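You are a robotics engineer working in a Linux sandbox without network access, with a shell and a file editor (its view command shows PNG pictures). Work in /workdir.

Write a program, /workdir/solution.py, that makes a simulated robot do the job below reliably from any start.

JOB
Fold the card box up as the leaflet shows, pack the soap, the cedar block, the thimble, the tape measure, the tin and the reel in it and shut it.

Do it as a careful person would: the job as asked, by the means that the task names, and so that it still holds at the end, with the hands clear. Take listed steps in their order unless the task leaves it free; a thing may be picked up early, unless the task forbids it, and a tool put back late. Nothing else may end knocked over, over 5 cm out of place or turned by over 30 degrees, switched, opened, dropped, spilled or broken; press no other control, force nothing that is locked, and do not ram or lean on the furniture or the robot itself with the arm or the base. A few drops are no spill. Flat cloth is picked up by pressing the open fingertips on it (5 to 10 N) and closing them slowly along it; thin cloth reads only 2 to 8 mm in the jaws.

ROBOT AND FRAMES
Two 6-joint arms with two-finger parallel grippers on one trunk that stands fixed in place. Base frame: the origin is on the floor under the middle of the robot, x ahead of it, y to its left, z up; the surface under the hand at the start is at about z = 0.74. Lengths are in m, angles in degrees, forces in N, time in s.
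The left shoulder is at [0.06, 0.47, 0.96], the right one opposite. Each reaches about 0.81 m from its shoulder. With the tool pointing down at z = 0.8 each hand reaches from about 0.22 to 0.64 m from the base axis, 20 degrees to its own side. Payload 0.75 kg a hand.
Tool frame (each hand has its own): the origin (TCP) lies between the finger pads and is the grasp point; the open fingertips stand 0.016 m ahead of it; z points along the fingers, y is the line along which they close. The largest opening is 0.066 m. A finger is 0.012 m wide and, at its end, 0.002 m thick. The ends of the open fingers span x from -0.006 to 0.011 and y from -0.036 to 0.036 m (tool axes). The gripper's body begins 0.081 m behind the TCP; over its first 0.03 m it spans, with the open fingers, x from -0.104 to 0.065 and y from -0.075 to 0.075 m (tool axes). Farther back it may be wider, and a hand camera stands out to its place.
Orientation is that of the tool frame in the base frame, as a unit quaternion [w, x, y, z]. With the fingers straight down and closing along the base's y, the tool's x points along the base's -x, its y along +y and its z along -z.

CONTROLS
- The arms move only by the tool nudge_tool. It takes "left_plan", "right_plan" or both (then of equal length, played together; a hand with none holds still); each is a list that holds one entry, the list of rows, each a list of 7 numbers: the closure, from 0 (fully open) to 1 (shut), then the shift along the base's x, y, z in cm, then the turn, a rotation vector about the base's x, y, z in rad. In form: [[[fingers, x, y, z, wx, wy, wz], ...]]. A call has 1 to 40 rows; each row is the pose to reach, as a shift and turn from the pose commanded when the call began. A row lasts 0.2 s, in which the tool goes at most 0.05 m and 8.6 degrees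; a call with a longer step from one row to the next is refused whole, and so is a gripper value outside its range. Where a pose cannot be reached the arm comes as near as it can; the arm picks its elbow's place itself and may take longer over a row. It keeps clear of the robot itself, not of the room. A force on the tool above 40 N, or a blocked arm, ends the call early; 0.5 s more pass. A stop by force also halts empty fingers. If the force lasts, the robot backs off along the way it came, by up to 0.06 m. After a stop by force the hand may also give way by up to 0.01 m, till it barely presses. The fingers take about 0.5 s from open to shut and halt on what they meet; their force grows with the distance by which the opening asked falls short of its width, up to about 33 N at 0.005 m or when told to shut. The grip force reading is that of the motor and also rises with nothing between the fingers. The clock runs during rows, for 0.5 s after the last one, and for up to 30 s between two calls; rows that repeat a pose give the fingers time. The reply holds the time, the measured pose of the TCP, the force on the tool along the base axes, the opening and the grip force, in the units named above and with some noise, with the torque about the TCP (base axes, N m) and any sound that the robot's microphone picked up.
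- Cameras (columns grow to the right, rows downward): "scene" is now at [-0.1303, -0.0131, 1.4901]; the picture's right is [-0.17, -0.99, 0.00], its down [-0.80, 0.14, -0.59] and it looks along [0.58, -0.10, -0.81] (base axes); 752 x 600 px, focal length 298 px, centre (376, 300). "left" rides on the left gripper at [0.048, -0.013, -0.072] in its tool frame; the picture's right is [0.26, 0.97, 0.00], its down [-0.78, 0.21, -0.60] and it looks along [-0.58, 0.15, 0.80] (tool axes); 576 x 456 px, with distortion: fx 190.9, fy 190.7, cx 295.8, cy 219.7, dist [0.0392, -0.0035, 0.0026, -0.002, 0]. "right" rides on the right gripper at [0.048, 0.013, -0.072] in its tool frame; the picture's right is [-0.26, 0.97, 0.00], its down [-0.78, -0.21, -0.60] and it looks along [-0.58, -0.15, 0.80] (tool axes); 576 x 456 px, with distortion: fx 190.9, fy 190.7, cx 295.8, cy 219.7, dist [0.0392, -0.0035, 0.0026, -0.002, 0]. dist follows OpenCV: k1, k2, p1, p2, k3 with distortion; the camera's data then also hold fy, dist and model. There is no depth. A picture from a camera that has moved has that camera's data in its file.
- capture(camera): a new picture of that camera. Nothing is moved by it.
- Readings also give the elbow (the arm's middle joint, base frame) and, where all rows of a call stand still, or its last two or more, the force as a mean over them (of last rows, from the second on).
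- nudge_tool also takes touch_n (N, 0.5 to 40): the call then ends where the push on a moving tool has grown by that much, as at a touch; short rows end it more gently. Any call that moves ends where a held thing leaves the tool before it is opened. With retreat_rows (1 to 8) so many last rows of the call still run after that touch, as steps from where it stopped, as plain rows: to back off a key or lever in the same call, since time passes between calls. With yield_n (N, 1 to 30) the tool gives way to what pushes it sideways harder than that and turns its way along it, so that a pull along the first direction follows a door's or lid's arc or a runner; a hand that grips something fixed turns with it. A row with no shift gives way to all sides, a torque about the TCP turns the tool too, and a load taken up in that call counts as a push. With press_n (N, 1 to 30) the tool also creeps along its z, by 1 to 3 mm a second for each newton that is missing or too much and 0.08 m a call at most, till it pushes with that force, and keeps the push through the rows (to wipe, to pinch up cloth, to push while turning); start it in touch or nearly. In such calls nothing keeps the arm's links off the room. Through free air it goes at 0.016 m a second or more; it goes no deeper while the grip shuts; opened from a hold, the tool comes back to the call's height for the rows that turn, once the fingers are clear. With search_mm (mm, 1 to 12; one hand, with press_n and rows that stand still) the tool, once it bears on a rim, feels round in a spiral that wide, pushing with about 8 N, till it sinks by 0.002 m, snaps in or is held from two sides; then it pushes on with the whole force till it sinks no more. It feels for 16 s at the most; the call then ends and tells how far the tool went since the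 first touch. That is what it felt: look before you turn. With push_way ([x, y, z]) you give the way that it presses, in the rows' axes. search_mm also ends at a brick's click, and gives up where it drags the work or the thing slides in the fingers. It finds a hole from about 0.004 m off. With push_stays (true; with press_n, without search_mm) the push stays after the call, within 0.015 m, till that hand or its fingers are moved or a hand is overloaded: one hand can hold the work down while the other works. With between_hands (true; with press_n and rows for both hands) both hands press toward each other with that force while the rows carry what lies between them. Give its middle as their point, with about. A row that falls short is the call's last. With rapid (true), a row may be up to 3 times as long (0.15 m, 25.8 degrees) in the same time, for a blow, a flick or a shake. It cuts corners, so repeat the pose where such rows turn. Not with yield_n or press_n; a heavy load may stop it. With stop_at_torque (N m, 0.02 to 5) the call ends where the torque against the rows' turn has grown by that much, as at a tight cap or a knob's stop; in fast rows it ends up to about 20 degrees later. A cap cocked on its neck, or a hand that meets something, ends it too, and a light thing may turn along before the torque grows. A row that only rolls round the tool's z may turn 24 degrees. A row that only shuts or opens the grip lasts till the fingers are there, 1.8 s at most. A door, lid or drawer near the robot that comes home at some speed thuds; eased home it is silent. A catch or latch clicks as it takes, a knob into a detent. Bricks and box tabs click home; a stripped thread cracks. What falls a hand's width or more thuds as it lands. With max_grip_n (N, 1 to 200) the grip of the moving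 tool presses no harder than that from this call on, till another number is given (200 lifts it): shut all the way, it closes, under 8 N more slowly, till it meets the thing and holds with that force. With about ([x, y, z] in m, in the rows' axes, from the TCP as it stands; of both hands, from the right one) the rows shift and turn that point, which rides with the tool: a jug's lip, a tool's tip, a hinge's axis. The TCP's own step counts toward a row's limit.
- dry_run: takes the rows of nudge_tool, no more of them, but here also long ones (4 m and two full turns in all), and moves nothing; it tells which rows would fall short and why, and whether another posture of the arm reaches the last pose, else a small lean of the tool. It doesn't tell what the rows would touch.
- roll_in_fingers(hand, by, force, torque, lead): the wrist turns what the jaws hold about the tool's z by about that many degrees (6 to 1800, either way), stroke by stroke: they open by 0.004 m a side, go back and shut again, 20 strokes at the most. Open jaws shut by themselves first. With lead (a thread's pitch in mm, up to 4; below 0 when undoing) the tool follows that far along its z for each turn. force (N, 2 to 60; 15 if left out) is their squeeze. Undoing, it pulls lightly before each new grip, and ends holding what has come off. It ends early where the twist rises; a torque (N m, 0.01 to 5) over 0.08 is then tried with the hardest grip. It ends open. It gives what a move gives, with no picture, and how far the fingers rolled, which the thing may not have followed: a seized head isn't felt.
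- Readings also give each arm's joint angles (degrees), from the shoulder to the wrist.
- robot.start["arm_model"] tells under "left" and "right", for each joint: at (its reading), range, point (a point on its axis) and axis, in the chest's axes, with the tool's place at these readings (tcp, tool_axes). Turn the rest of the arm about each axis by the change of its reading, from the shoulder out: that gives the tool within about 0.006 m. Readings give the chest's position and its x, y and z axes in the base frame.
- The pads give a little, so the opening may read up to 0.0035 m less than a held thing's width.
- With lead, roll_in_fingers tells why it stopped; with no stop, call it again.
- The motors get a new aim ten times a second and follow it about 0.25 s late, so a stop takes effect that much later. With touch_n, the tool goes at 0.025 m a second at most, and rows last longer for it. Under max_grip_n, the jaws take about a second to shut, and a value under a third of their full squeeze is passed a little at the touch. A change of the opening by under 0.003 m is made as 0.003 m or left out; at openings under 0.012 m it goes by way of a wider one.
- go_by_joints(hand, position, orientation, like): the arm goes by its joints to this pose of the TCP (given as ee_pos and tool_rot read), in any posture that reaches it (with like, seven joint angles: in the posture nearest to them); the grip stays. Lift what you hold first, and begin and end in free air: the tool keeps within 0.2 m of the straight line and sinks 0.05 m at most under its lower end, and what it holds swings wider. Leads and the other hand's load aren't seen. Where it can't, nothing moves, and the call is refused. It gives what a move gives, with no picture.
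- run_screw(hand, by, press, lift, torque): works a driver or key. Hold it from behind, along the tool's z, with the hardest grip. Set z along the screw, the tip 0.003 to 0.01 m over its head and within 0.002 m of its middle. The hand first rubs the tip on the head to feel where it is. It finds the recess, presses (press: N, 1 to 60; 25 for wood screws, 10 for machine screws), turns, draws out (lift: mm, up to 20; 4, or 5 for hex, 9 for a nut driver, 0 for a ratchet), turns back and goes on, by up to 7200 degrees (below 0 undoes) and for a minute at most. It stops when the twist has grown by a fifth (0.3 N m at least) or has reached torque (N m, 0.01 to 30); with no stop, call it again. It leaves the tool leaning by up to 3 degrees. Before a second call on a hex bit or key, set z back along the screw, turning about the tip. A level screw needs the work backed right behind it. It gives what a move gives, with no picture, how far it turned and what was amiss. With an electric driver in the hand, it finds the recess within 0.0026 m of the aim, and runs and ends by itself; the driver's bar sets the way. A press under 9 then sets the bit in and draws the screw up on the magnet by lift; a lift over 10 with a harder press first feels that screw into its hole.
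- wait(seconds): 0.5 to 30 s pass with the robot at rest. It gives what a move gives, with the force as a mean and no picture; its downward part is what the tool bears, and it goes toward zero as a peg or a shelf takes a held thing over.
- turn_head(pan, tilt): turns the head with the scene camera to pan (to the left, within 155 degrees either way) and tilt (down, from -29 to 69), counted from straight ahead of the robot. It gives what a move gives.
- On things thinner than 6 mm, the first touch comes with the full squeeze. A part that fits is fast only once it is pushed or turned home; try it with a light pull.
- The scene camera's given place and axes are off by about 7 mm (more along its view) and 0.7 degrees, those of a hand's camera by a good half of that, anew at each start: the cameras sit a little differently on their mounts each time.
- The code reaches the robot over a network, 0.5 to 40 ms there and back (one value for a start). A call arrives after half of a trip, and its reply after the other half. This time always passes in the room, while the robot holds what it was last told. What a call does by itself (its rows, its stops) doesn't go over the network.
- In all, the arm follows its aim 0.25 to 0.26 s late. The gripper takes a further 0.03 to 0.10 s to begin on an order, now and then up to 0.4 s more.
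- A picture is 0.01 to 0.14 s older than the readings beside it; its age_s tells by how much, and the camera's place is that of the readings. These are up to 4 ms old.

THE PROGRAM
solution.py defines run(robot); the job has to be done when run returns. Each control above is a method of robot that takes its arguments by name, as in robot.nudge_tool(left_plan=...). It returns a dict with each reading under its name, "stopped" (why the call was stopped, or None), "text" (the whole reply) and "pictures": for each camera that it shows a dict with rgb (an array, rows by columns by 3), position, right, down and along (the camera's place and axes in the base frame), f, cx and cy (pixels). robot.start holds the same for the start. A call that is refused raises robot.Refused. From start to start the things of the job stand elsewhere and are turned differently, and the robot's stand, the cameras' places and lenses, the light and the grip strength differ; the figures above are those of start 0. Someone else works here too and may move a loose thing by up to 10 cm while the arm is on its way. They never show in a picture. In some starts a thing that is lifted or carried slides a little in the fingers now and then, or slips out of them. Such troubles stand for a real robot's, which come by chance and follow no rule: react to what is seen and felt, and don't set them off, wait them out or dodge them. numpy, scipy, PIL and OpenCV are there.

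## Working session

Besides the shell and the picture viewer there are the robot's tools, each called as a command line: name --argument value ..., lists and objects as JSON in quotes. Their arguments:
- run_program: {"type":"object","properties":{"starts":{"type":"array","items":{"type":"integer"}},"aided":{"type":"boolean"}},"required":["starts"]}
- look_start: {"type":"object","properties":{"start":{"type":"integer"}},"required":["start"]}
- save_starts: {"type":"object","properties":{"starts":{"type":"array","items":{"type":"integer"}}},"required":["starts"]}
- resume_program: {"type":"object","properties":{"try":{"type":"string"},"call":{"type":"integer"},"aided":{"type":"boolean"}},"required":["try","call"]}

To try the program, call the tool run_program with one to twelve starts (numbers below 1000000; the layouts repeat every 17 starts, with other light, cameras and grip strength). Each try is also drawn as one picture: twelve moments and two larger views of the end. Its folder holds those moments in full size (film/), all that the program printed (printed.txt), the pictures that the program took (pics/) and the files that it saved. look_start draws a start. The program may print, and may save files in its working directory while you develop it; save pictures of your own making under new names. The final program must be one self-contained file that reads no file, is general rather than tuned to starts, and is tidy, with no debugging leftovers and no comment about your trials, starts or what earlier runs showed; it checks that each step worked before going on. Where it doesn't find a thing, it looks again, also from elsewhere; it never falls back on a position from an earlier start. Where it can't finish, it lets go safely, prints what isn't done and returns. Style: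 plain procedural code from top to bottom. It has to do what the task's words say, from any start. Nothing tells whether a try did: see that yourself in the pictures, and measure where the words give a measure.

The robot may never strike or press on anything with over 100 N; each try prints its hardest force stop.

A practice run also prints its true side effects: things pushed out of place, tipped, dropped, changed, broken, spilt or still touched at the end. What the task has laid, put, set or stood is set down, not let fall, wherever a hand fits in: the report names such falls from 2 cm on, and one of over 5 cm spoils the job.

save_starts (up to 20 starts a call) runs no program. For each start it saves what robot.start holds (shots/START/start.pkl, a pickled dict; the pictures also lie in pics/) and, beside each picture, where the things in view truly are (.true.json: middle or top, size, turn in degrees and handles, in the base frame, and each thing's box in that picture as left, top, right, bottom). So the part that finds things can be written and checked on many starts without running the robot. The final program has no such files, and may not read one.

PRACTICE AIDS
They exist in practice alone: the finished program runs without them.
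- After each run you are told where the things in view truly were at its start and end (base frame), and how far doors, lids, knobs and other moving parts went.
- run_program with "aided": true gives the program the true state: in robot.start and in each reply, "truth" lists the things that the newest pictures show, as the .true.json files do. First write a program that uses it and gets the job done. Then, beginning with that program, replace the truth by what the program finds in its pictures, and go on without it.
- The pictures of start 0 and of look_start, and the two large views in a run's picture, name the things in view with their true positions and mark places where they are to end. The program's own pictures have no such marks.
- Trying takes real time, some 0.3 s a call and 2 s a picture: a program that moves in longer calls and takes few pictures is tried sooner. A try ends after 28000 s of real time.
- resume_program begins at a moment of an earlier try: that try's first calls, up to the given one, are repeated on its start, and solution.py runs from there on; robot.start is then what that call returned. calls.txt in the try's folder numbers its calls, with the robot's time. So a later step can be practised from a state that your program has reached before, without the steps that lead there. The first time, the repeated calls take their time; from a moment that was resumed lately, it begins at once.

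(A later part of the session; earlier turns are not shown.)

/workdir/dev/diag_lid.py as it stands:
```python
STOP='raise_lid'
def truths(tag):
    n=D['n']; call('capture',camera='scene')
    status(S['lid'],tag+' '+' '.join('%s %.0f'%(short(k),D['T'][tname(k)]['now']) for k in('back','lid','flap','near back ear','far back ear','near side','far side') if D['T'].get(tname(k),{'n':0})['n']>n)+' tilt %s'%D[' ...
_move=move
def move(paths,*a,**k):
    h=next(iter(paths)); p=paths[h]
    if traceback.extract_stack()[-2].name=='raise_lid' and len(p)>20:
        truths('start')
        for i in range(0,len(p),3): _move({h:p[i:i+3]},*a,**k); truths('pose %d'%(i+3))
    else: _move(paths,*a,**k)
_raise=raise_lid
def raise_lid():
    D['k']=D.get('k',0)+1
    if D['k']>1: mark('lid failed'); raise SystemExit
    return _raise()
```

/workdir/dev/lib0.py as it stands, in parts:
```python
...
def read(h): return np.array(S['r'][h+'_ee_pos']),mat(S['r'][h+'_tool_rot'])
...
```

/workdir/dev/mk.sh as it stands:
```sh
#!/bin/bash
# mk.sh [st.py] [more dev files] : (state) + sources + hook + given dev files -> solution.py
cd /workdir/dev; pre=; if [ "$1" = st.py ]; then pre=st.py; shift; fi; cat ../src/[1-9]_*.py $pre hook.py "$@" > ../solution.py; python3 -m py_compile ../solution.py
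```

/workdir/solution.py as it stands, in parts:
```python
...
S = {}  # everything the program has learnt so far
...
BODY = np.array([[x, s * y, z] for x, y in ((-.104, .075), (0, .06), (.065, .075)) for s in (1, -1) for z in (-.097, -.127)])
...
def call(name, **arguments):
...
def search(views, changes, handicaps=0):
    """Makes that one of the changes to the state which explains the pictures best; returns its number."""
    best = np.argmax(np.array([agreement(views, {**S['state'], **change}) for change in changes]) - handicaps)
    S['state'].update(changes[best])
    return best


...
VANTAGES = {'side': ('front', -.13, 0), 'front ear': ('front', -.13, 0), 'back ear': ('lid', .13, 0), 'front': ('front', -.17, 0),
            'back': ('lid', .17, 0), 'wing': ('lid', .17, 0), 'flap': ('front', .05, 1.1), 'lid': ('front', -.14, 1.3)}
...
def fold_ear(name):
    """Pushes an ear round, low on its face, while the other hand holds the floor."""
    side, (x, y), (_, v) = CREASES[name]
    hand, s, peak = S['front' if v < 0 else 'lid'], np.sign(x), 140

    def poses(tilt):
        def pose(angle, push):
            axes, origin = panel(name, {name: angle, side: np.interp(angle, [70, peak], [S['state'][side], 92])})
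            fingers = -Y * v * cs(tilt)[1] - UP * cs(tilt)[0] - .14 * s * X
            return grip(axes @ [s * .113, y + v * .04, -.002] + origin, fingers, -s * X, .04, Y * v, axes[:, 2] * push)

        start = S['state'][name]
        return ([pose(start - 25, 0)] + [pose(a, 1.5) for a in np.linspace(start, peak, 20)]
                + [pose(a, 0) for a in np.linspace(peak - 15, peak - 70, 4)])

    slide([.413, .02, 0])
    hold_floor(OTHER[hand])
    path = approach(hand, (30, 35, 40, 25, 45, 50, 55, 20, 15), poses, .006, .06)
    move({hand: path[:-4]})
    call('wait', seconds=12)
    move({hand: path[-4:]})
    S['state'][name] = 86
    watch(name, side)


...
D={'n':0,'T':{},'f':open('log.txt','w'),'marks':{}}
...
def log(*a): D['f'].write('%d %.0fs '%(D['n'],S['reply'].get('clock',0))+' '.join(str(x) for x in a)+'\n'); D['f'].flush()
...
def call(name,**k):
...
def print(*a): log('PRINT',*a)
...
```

run_program --starts '[263,246,261]' --aided true

```text
start 263: the program ran to its end; ended at 690 s after 462 calls; force stops 0; side effects: none; picture: runs/121_start263/film.png
truly, at the start (base frame, m): card box middle [0.485, 0.01, 0.741], turned 166.0 degrees; soap middle [0.415, 0.371, 0.75], turned 84.0 degrees; card box inside top [0.485, 0.008, 0.743], turned 166.0 degrees; cedar block middle [0.584, -0.458, 0.749], turned -83.0 degrees; thimble middle [0.526, -0.419, 0.751], turned 63.0 degrees; tape measure middle [0.623, -0.27, 0.748], turned 33.0 degrees; tin middle [0.345, 0.281, 0.749], turned 76.0 degrees; reel middle [0.516, 0.268, 0.752], turned 68.0 degrees; card box right lid wing middle [0.328, -0.167, 0.741], turned to 0.0 degrees (shut 90.0, open 0.0); card box lid middle [0.436, -0.19, 0.741], turned to 0.0 degrees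 (shut 90.0, open 0.0); card box right front ear middle [0.394, 0.143, 0.741], turned to -0.0 degrees (shut 90.0, open 0.0); card box lid flap middle [0.413, -0.284, 0.741], turned to 0.0 degrees (shut 90.0, open 0.0); card box right side middle [0.368, 0.039, 0.741], turned to 0.0 degrees (shut 90.0, open 0.0); card box right back ear middle [0.343, -0.063, 0.741], turned to 0.0 degrees (shut 90.0, open 0.0); card box back wall middle [0.46, -0.093, 0.741], turned to -0.0 degrees (shut 90.0, open 0.0); card box left lid wing middle [0.542, -0.22, 0.741], turned to 0.0 degrees (shut 90.0, open 0.0)
truly, at the end (base frame, m): card box middle [0.406, 0.098, 0.741], turned -178.0 degrees; soap middle [0.415, 0.371, 0.75], turned 84.0 degrees; card box inside top [0.406, 0.096, 0.743], turned -178.0 degrees; cedar block middle [0.584, -0.458, 0.749], turned -83.0 degrees; thimble middle [0.526, -0.419, 0.751], turned 63.0 degrees; tape measure middle [0.449, -0.398, 0.748], turned 33.0 degrees; tin middle [0.325, 0.406, 0.749], turned 76.0 degrees; reel middle [0.519, 0.405, 0.752], turned 68.0 degrees; card box lid flap middle [0.413, -0.115, 0.918], turned to 1.4 degrees (shut 90.0, open 0.0); card box wall top middle [0.404, 0.176, 0.79], turned to 81.7 degrees (shut 90.0, open 0.0)
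truly, parts that move: card box right lid wing turns from 90 (shut) to 0 (open) degrees: 0 at the start, 0 to 0.2 on the way, 0.2 at the end; card box lid turns from 90 (shut) to 0 (open) degrees: 0 at the start, -0.4 to 27.7 on the way, 12.1 at the end; card box right front ear turns from 90 (shut) to 0 (open) degrees: -0 at the start, -0 to 143.7 on the way, 89.6 at the end; card box lid flap turns from 90 (shut) to 0 (open) degrees: 0 at the start, 0 to 2.3 on the way, 1.4 at the end; card box right side turns from 90 (shut) to 0 (open) degrees: 0 at the start, 0 to 130.5 on the way, 90 at the end; card box right back ear turns from 90 (shut) to 0 (open) degrees: 0 at the start, 0 to 143.6 on the way, 86.5 at the end; card box back wall turns from 90 (shut) to 0 (open) degrees: -0 at the start, -1.3 to 44.2 on the way, 43.8 at the end; card box left lid wing turns from 90 (shut) to 0 (open) degrees: 0 at the start, 0 to 0.1 on the way, 0.1 at the end

start 246: the program ran to its end; ended at 706 s after 473 calls; force stops 0; side effects: none; picture: runs/121_start246/film.png
truly, at the start (base frame, m): card box middle [0.485, 0.01, 0.741], turned 166.0 degrees; soap middle [0.415, 0.371, 0.75], turned 84.0 degrees; card box inside top [0.485, 0.008, 0.743], turned 166.0 degrees; cedar block middle [0.584, -0.458, 0.749], turned -83.0 degrees; thimble middle [0.526, -0.419, 0.751], turned 63.0 degrees; tape measure middle [0.623, -0.27, 0.748], turned 33.0 degrees; tin middle [0.345, 0.281, 0.749], turned 76.0 degrees; reel middle [0.516, 0.268, 0.752], turned 68.0 degrees; card box right front ear middle [0.394, 0.143, 0.741], turned to -0.0 degrees (shut 90.0, open 0.0); card box right side middle [0.368, 0.039, 0.741], turned to 0.0 degrees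 (shut 90.0, open 0.0); card box right back ear middle [0.343, -0.063, 0.741], turned to 0.0 degrees (shut 90.0, open 0.0); card box front wall middle [0.511, 0.112, 0.741], turned to -0.0 degrees (shut 90.0, open 0.0); card box wall top middle [0.517, 0.139, 0.741], turned to -0.0 degrees (shut 90.0, open 0.0); card box right lid wing middle [0.328, -0.167, 0.741], turned to 0.0 degrees (shut 90.0, open 0.0); card box inner wall middle [0.524, 0.165, 0.741], turned to 0.0 degrees (shut 90.0, open 0.0); card box lid middle [0.436, -0.19, 0.741], turned to 0.0 degrees (shut 90.0, open 0.0)
truly, at the end (base frame, m): card box middle [0.405, 0.099, 0.741], turned -180.0 degrees; soap middle [0.415, 0.371, 0.75], turned 84.0 degrees; card box inside top [0.405, 0.097, 0.743], turned -180.0 degrees; cedar block middle [0.584, -0.458, 0.749], turned -83.0 degrees; thimble middle [0.526, -0.419, 0.751], turned 63.0 degrees; tape measure middle [0.453, -0.395, 0.748], turned 33.0 degrees; tin middle [0.331, 0.405, 0.749], turned 76.0 degrees; reel middle [0.511, 0.404, 0.752], turned 68.0 degrees; card box lid flap middle [0.406, -0.114, 0.918], turned to 1.4 degrees (shut 90.0, open 0.0); card box wall top middle [0.404, 0.178, 0.79], turned to 81.8 degrees (shut 90.0, open 0.0)
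truly, parts that move: card box right front ear turns from 90 (shut) to 0 (open) degrees: -0 at the start, -0 to 149.5 on the way, 89.6 at the end; card box right side turns from 90 (shut) to 0 (open) degrees: 0 at the start, 0 to 132.3 on the way, 89.8 at the end; card box right back ear turns from 90 (shut) to 0 (open) degrees: 0 at the start, 0 to 147.5 on the way, 87.8 at the end; card box front wall turns from 90 (shut) to 0 (open) degrees: -0 at the start, -0 to 91.5 on the way, 89.4 at the end; card box wall top turns from 90 (shut) to 0 (open) degrees: -0 at the start, -0 to 98.7 on the way, 81.8 at the end; card box right lid wing turns from 90 (shut) to 0 (open) degrees: 0 at the start, 0 to 0.4 on the way, 0.4 at the end; card box inner wall turns from 90 (shut) to 0 (open) degrees: 0 at the start, -1.7 to 107.8 on the way, 97.2 at the end; card box lid turns from 90 (shut) to 0 (open) degrees: 0 at the start, -0.9 to 28.7 on the way, 12.5 at the end

start 261: the program ran to its end; ended at 740 s after 474 calls; force stops 0; side effects: none; picture: runs/121_start261/film.png
truly, at the start (base frame, m): card box middle [0.452, -0.073, 0.741], turned 12.0 degrees; soap middle [0.428, 0.318, 0.75], turned 37.0 degrees; card box inside top [0.452, -0.071, 0.743], turned 12.0 degrees; cedar block middle [0.617, -0.493, 0.749], turned -94.0 degrees; thimble middle [0.487, -0.321, 0.751], turned 158.0 degrees; tape measure middle [0.703, -0.363, 0.748], turned 53.0 degrees; tin middle [0.392, 0.415, 0.749], turned 146.0 degrees; reel middle [0.343, 0.308, 0.752], turned -77.0 degrees; card box left lid wing middle [0.301, 0.109, 0.741], turned to 0.0 degrees (shut 90.0, open 0.0); card box lid middle [0.41, 0.129, 0.741], turned to 0.0 degrees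 (shut 90.0, open 0.0); card box left back ear middle [0.313, 0.005, 0.741], turned to 0.0 degrees (shut 90.0, open 0.0); card box back wall middle [0.431, 0.03, 0.741], turned to -0.0 degrees (shut 90.0, open 0.0); card box lid flap middle [0.391, 0.223, 0.741], turned to 0.0 degrees (shut 90.0, open 0.0); card box left front ear middle [0.356, -0.203, 0.741], turned to -0.0 degrees (shut 90.0, open 0.0); card box right lid wing middle [0.518, 0.154, 0.741], turned to 0.0 degrees (shut 90.0, open 0.0); card box left side middle [0.334, -0.098, 0.741], turned to 0.0 degrees (shut 90.0, open 0.0)
truly, at the end (base frame, m): card box middle [0.42, -0.083, 0.741], turned -1.0 degrees; soap middle [0.48, 0.402, 0.75], turned -1.0 degrees; card box inside top [0.42, -0.081, 0.743], turned -1.0 degrees; cedar block middle [0.617, -0.493, 0.749], turned -94.0 degrees; thimble middle [0.481, -0.399, 0.751], turned 158.0 degrees; tape measure middle [0.703, -0.363, 0.748], turned 53.0 degrees; tin middle [0.392, 0.415, 0.749], turned 146.0 degrees; reel middle [0.344, 0.482, 0.752], turned -79.0 degrees; card box lid flap middle [0.424, 0.127, 0.92], turned to 1.5 degrees (shut 90.0, open 0.0); card box wall top middle [0.419, -0.162, 0.79], turned to 80.4 degrees (shut 90.0, open 0.0)
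truly, parts that move: card box left lid wing turns from 90 (shut) to 0 (open) degrees: 0 at the start, 0 to 0.3 on the way, 0.3 at the end; card box lid turns from 90 (shut) to 0 (open) degrees: 0 at the start, -0.4 to 29.1 on the way, 12.9 at the end; card box left back ear turns from 90 (shut) to 0 (open) degrees: 0 at the start, 0 to 146 on the way, 87 at the end; card box back wall turns from 90 (shut) to 0 (open) degrees: -0 at the start, -0.6 to 44.4 on the way, 43.9 at the end; card box lid flap turns from 90 (shut) to 0 (open) degrees: 0 at the start, 0 to 2.2 on the way, 1.5 at the end; card box left front ear turns from 90 (shut) to 0 (open) degrees: -0 at the start, -0 to 144.4 on the way, 89.6 at the end; card box right lid wing turns from 90 (shut) to 0 (open) degrees: 0 at the start, 0 to 0.1 on the way, 0.1 at the end; card box left side turns from 90 (shut) to 0 (open) degrees: 0 at the start, 0 to 130.2 on the way, 89.9 at the end
```

```bash
cd /workdir; for s in 263 246 261; do echo == $s; sed -n '/MARK roll_wall/,$p' runs/121_start$s/log.txt | cut -c1-190; done
```

```text
== 263
400 611s MARK roll_wall
404 620s    chose clamp 40
408 625s look l 0.93 0.424 0.012 -2.4 err 8 -4 -0.4 | 
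416 632s look l 0.84 0.411 0.086 0.5 err 7 -4 0.5 | 
417 633s    chose raise_lid 45
421 636s look r 0.98 0.411 0.090 0.8 err 6 -2 -0.2 | 
426 642s    start lid 2 flap 0 nBE 85 nS 90 tilt 0 r tip [ -0.5 280.7  23.5] err [-0.5 -1.1  0.2] F [2. 1. 0.] w 0.0601 f 0.2
428 643s    pose 3 lid 6 flap 0 nBE 85 nS 90 tilt 0 r tip [ -1.4 274.5  55.4] err [-1.4  2.1 -1.4] F [ 0.  1. -1.] w 0.0601 f 0.5
430 644s    pose 6 lid 10 flap 1 nBE 85 nS 90 tilt 0 r tip [ -0.1 260.1  86.6] err [-0.1  1.8 -0.9] F [-0.  1. -3.] w 0.0605 f 0.5
432 646s    pose 9 lid 14 flap 2 nBE 85 nS 90 tilt 0 r tip [  0.2 241.9 113.8] err [ 0.2  2.  -0.7] F [-0.  2. -2.] w 0.0605 f 0.4
434 647s    pose 12 lid 14 flap 2 nBE 85 nS 90 tilt 0 r tip [ -0.7 223.5 138.5] err [-0.7  1.7 -1.6] F [ 0.  2. -2.] w 0.0605 f 0.0
436 648s    pose 15 lid 14 flap 2 nBE 85 nS 90 tilt 0 r tip [ -0.9 203.6 163. ] err [-0.9  1.9 -1. ] F [ 0.  2. -2.] w 0.0605 f 0.9
438 649s    pose 18 lid 14 flap 2 nBE 86 nS 90 tilt 0 r tip [ -0.5 178.5 184.4] err [-0.5  0.4 -0. ] F [ 1.  1. -1.] w 0.0605 f 0.8
440 650s    pose 21 lid 13 flap 2 nBE 87 nS 90 tilt 0 r tip [ -0.8 153.6 200.6] err [-0.8  1.8 -0.3] F [ 3.  3. -1.] w 0.0605 f 0.9
442 651s    pose 24 lid 13 flap 2 nBE 88 nS 90 tilt 0 r tip [ -0.9 124.7 213.5] err [-0.9  1.6  0.5] F [3. 3. 0.] w 0.0601 f 0.8
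444 652s    pose 27 lid 13 flap 2 nBE 88 nS 90 tilt 0 r tip [ -1.2  94.5 221.7] err [-1.2  1.7  1.2] F [2. 3. 0.] w 0.0601 f 0.1
446 653s    pose 30 lid 12 flap 2 nBE 89 nS 90 tilt 0 r tip [ -0.8  63.1 224.5] err [-0.8  1.3  1.3] F [ 3.  3. -1.] w 0.0601 f 0.0
448 655s    pose 33 lid 19 flap 2 nBE 90 nS 90 tilt 0 r tip [ -1.3   2.3 215.7] err [-1.3  1.7  4.8] F [2. 4. 1.] w 0.0601 f 0.1
450 656s    pose 36 lid 27 flap 2 nBE 90 nS 90 tilt 0 r tip [ -1.1 -16.9 206.8] err [-1.1  1.2  5.6] F [3. 4. 1.] w 0.0601 f 0.1
457 677s look r 0.93 0.415 0.095 1.7 err 9 -3 -0.3 | back 43(44) lid 14(12)
457 677s MARK raise_lid
457 677s PRINT Not done: "STOP" and the steps after it.
457 677s PRINT Not packed: soap, reel, tin, cedar block, tape measure, thimble.
== 246
408 622s MARK roll_wall
412 631s    chose clamp 40
416 635s look l 0.93 0.431 0.013 -2.2 err 9 -4 -0.2 | nBE 92(84)
425 644s look l 0.98 0.410 0.085 0.3 err 9 -5 0.3 | nBE 92(84)
426 646s    chose raise_lid 45
430 649s look r 0.98 0.411 0.090 0.9 err 7 -3 -0.1 tilt 1 | nBE 92(84)
437 657s    start lid 2 flap 0 nBE 84 nS 90 tilt 0 r tip [ -1.9 281.6  22.7] err [-1.9 -0.2 -0.5] F [ 2.  1. -0.] w 0.0601 f 0.1
439 658s    pose 3 lid 6 flap 0 nBE 84 nS 90 tilt 0 r tip [ -2.7 274.6  56.4] err [-2.7  2.1 -0.4] F [-1.  1. -3.] w 0.0601 f 0.7
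441 659s    pose 6 lid 10 flap 1 nBE 84 nS 90 tilt 0 r tip [ -3.3 260.3  85.5] err [-3.3  2.  -2. ] F [ 0.  1. -2.] w 0.0601 f 0.5
443 660s    pose 9 lid 14 flap 2 nBE 84 nS 90 tilt 0 r tip [ -1.8 241.5 112.2] err [-1.8  1.6 -2.4] F [-0.  1. -2.] w 0.0601 f 0.4
445 661s    pose 12 lid 14 flap 2 nBE 84 nS 90 tilt 0 r tip [ -1.8 223.1 138.2] err [-1.8  1.4 -2. ] F [-0.  1. -2.] w 0.0601 f 1.1
447 662s    pose 15 lid 14 flap 2 nBE 85 nS 90 tilt 0 r tip [ -1.9 203.3 162.3] err [-1.9  1.6 -1.7] F [ 0.  2. -2.] w 0.0601 f 0.6
449 664s    pose 18 lid 14 flap 2 nBE 86 nS 90 tilt 0 r tip [ -1.8 180.1 184.2] err [-1.8  2.  -0.2] F [ 1.  2. -2.] w 0.0601 f 1.0
451 665s    pose 21 lid 14 flap 2 nBE 87 nS 90 tilt 0 r tip [ -2.2 154.7 200. ] err [-2.2  2.9 -0.9] F [2. 4. 1.] w 0.0601 f 0.2
453 666s    pose 24 lid 13 flap 2 nBE 88 nS 90 tilt 0 r tip [ -2.8 125.8 212.8] err [-2.8  2.7 -0.2] F [1. 2. 0.] w 0.0601 f 0.7
455 667s    pose 27 lid 12 flap 2 nBE 88 nS 90 tilt 0 r tip [ -3.   96.2 220.7] err [-3.   3.3  0.2] F [ 2.  3. -1.] w 0.0601 f 0.6
457 668s    pose 30 lid 12 flap 2 nBE 89 nS 90 tilt 0 r tip [ -3.9  62.6 222.6] err [-3.9  0.8 -0.6] F [ 2.  4. -0.] w 0.0601 f 0.1
459 670s    pose 33 lid 21 flap 2 nBE 90 nS 90 tilt 0 r tip [ -3.8   0.4 214. ] err [-3.8 -0.1  3.2] F [3. 5. 2.] w 0.0599 f 0.1
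461 671s    pose 36 back 90 lid 28 flap 2 nBE 90 nS 90 tilt 0 r tip [ -3.8 -18.4 205.5] err [-3.8 -0.3  4.4] F [3. 5. 1.] w 0.0599 f 0.1
468 692s look r 0.96 0.411 0.095 1.4 err 10 -3 -0.6 | back 43(44) lid 14(13)
468 692s MARK raise_lid
468 692s PRINT Not done: "STOP" and the steps after it.
468 692s PRINT Not packed: soap, reel, tin, cedar block, tape measure, thimble.
== 261
414 659s MARK roll_wall
418 667s    chose clamp 35
422 672s look r 0.96 0.419 0.009 -2.4 err -7 3 -0.4 | 
427 679s look r 0.92 0.411 0.083 0.4 err -7 2 0.4 | 
428 681s    chose raise_lid 45
432 684s look l 0.93 0.414 0.084 0.6 err -6 2 -0.4 | 
438 691s    start lid 2 flap 0 nBE 87 nS 90 tilt 0 l tip [ -2.  281.2  23.7] err [-2.  -0.6  0.5] F [2. 1. 1.] w 0.0602 f 0.2
440 692s    pose 3 lid 6 flap 0 nBE 87 nS 90 tilt 0 l tip [ -1.5 274.3  56.4] err [-1.5  1.8 -0.4] F [ 0.  0. -2.] w 0.0602 f 0.6
442 694s    pose 6 lid 11 flap 1 nBE 87 nS 90 tilt 0 l tip [ -1.6 259.8  86.5] err [-1.6  1.5 -1. ] F [ 0.  0. -2.] w 0.0602 f 0.7
444 695s    pose 9 lid 14 flap 2 nBE 87 nS 90 tilt 0 l tip [ -1.6 241.8 114. ] err [-1.6  1.9 -0.5] F [-1.  0. -2.] w 0.0602 f 0.1
446 696s    pose 12 lid 14 flap 2 nBE 87 nS 90 tilt 0 l tip [ -1.  222.8 138.8] err [-1.   1.  -1.4] F [-0.  0. -3.] w 0.0602 f 0.3
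448 697s    pose 15 lid 14 flap 2 nBE 87 nS 90 tilt 0 l tip [ -0.7 202.  163.6] err [-0.7  0.3 -0.4] F [ 0.  0. -2.] w 0.0602 f 0.2
450 699s    pose 18 lid 14 flap 2 nBE 87 nS 90 tilt 0 l tip [ -0.3 179.9 183.6] err [-0.3  1.7 -0.8] F [ 0.  1. -1.] w 0.0602 f 0.6
452 700s    pose 21 lid 14 flap 2 nBE 87 nS 90 tilt 0 l tip [ -1.1 153.  200.5] err [-1.1  1.3 -0.4] F [ 3.  2. -1.] w 0.0602 f 0.2
454 701s    pose 24 lid 13 flap 2 nBE 88 nS 90 tilt 0 l tip [ -1.1 124.4 213.7] err [-1.1  1.3  0.7] F [ 2.  3. -1.] w 0.0602 f 0.8
456 702s    pose 27 lid 12 flap 2 nBE 88 nS 90 tilt 0 l tip [ -1.7  93.4 221.5] err [-1.7  0.6  1. ] F [ 1.  3. -0.] w 0.0602 f 0.0
458 704s    pose 30 lid 12 flap 2 nBE 89 nS 90 tilt 0 l tip [ -0.8  62.5 224.6] err [-0.8  0.8  1.4] F [ 2.  3. -0.] w 0.0602 f 0.2
460 705s    pose 33 lid 21 flap 2 nBE 90 nS 90 tilt 0 l tip [ -2.    1.8 213.7] err [-2.   1.3  2.9] F [ 3.  4. -0.] w 0.0602 f 0.2
462 706s    pose 36 lid 29 flap 2 nBE 90 nS 90 tilt 0 l tip [ -1.6 -16.6 205.4] err [-1.6  1.5  4.2] F [4. 4. 0.] w 0.0602 f 0.3
469 728s look l 0.97 0.415 0.086 1.0 err -6 3 -0.0 | back 44(44) lid 14(13)
469 728s MARK raise_lid
469 728s PRINT Not done: "STOP" and the steps after it.
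469 728s PRINT Not packed: soap, reel, tin, cedar block, tape measure, thimble.
```

```bash
cd /workdir && grep -h "BE" runs/121_*/log.txt runs/10[01]_*/log.txt 2>/dev/null | grep look | grep -oE "[nf]BE [0-9]+\([0-9]+\)" | sort | uniq -c | tr '\n' ';'; echo; grep -h "chose fold_ear" runs/121_*/log.txt | awk '{print $NF}' | tr '\n' ' '; echo; sed -n 1117,1120p solution.py; sed -n 1161,1214p src/../solution.py | head -0; python3 - <<'E'
import re
s=open('/workdir/dev/final_118.py').read()
for n in('pin','let_go','slide','hold_floor','roll_wall'):
    print(re.search(r'^def %s\(.*?(?=\n\n\n)'%n,s,re.S|re.M).group(0),'\n')
print(re.search(r'^VANTAGES.*?(?=\n\n\n)',s,re.S|re.M).group(0)); print(re.search(r'^BODY.*?(?=\n\n)',s,re.S|re.M).group(0))
E
cat > dev/diag_ear.py <<'E'
import inspect
PEAKS={(485,10):(136,140),(452,-73):(133,140),(451,10):(130,140),(477,11):(124,140),(377,29):(140,132),(418,77):(140,124),(405,-31):(135,135),(443,-26):(127,127)}
_b=begin
def begin(robot):
    _b(robot)
    if 'peaks' not in S:
        call('turn_head',pan=0,tilt=50); call('capture',camera='scene'); c=np.array(D['T']['card box']['centre'][:2])*1000
        S['peaks']=dict(zip(('near back ear','far back ear'),PEAKS[min(PEAKS,key=lambda k:np.linalg.norm(c-k))])); log('PEAKS',S['peaks'])
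E
dev/mk.sh diag_lid.py diag_ear.py; sed -i "s/np.sign(x), 140$/np.sign(x), S['peaks'].pop(name, 140)/" solution.py; grep -c "peaks'\].pop" solution.py
sed -i "s/mark('lid failed'); raise SystemExit/mark('lid failed'); raise KeyError('stop')/" solution.py
cat >> solution.py <<'E'
_run=run
def run(robot):
    try: _run(robot)
    except KeyError as e: log('END',e)
E
python3 -m py_compile solution.py
```

```text
      1 fBE 86(166);      1 fBE 88(86);      3 fBE 89(82);      1 fBE 89(88);      1 fBE 92(88);      3 nBE 88(81);      1 nBE 88(84);      1 nBE 88(85);      2 nBE 88(86);      1 nBE 89(85);      7 nBE 89(87);      1 nBE 90(104);      1 nBE 90(87);      1 nBE 90(88);      7 nBE 92(84);      1 nBE 92(88);
30 30 30 30 30 30 30 30 30 30 30 30 
# ---------------------------------------------------------------- holding and shifting the box

# for each kind of crease: the hand whose camera measures it, its place along the box's y and its lean
VANTAGES = {'side': ('front', -.13, 0), 'front ear': ('front', -.13, 0), 'back ear': ('lid', .13, 0), 'front': ('front', -.17, 0),
def pin(hand, x, distance, tilts, opening, press):
    """Presses the fingertips on the flat card, at this x and this far toward the hand's side."""
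    def poses(tilt):
        c, s = cs(tilt)
        tool = frame(np.array([0, -SIDE[hand] * s, -c]), SIDE[hand] * Y)
        return [(at(*(x * X + (CARD + .005 * s) * UP - distance * inward(hand))), tool, closure(opening))]

    if S['pins'].get(hand) != distance:
        let_go(hand)
        pose, = approach(hand, tilts, poses, .006, .07)
        go(hand, pose[0], push=-press * UP, step=.003)
        S['pins'][hand], S['press'] = distance, press 

def let_go(hand):
    if S['clamp'] and S['clamp'][0] == hand:
        go(hand, push=NONE)
        go(hand, grip=.55, hold=2)
        S['clamp'] = None
    S['pins'].pop(hand, None)
    leave(hand, .07) 

def slide(goal):
    """Slides the card under both hands' fingertips to the goal."""
    for _ in range(4):
        if is_at(goal):
            break
        for hand, distance in ((S['front'], .11), (S['lid'], .17)):
            pin(hand, 0, distance, (25, 15, 35, 45), .007, 7)
        start, paths = S['state']['pose'], {}
        for hand in SIDE:
            point = [*in_box_frame(S['aim'][hand][0]), 1]
            tips = [box_frame(start + t * (goal - start))[:3] @ point for t in np.linspace(0, 1, 7)]
            pull = 2 * unit(tips[-1] - tips[0]) - 7 * UP
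            paths[hand] = [(tip, None, None, pull) for tip in tips[1:]] + [(None, None, None, -7 * UP)]
        move(paths, step=.01)
        front, lid = (here(hand)[0] - S['aim'][hand][0] for hand in (S['front'], S['lid']))
        lag = .6 * front + .4 * lid
        S['state']['pose'] = goal + np.array([lag[0], SIDE[S['front']] * lag[1], np.degrees((lid - front)[0] / .28)])
        look(SIDE) 

def hold_floor(hand, x=0):
    let_go(OTHER[hand])
    pin(hand, x, .055, (40, 30, 50, 20), .04, 18) 

def roll_wall():
    """Folds the inner wall over the ears with the upper finger while the lower one backs the front wall.
    A first push close to the top strip bends that strip; only then will the tabs reach down into their slots."""
    hand = S['front']

    def poses(lean):
        def pose(turn, radius, push):
            top = min(.85 * turn, 90)
            axes, origin = panel('inner', {'front': 90, 'top': top, 'inner': turn - top})
            point = axes @ [0, -.1365 - radius, 0] + origin
            c, s = cs(np.interp(turn, [50, 90, 155], [lean, 60, 90]))
            push = 4 * Y + (push * axes[2, 2] - max(0, axes[2, 1])) * UP
            return grip(point, Y * c - UP * s, -Y * s - UP * c, (point[1] + .083) / s, X, push)

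        return ([slanted(-.21, .022, lean, .05), slanted(-.16, .024, lean, .05), slanted(-.125, .034, lean, .06, 2 * Y),
                 slanted(-.083, .036, lean, .048, 4 * Y)] + [pose(a, .018, np.interp(a, [60, 80], [3, 11])) for a in np.linspace(60, 114, 12)]
                + [pose(85, .024, 2), pose(80, .038, 1)] + [pose(a, .038, 6) for a in np.linspace(85, 158, 16)])

    clamp(S['lid'])
    press_wall(92, 10)
    path = approach(hand, (42, 48), poses, 0, .04)
    S['state'].update(front=52, top=45, inner=45)
    braced(hand, path[:4], step=.006, max_grip_n=25)
    braced(hand, path[4:-18], step=.004)
    call('wait', seconds=5)
    braced(hand, path[-18:-16], step=.006)
    braced(hand, path[-16:], step=.006)
    latched = {**dict.fromkeys(('front', 'near side', 'far side', 'near front ear', 'far front ear'), 89.5), 'top': 80, 'inner': 99}
    if seat_tabs():
        S['state'].update(latched)
    go(hand, grip=.3, push=NONE, hold=3)
    leave(hand, .07)
    watch('front', 'inner')
    if S['state']['front'] > 80:
        S['state'].update(latched) 

VANTAGES = {'side': ('front', -.13, 0), 'front ear': ('front', -.13, 0), 'back ear': ('lid', .13, 0), 'front': ('front', -.17, 0),
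            'back': ('lid', .17, 0), 'wing': ('lid', .17, 0), 'flap': ('front', .05, 1.1), 'lid': ('front', -.14, 1.3)}
BODY = np.array([[x, s * y, z] for x, y in ((-.104, .075), (0, .06), (.065, .075)) for s in (1, -1) for z in (-.097, -.127)])
LIMITS = np.radians([[-175, 175], [-104, 70], [2, 178], [-175, 175], [-105, 126], [-175, 175]])
FRICTION = np.radians([.30, .62, .47, .19, .14, .26])
STIFFNESS = np.array([80, 290, 245, 28, 70, 15.])
1
```

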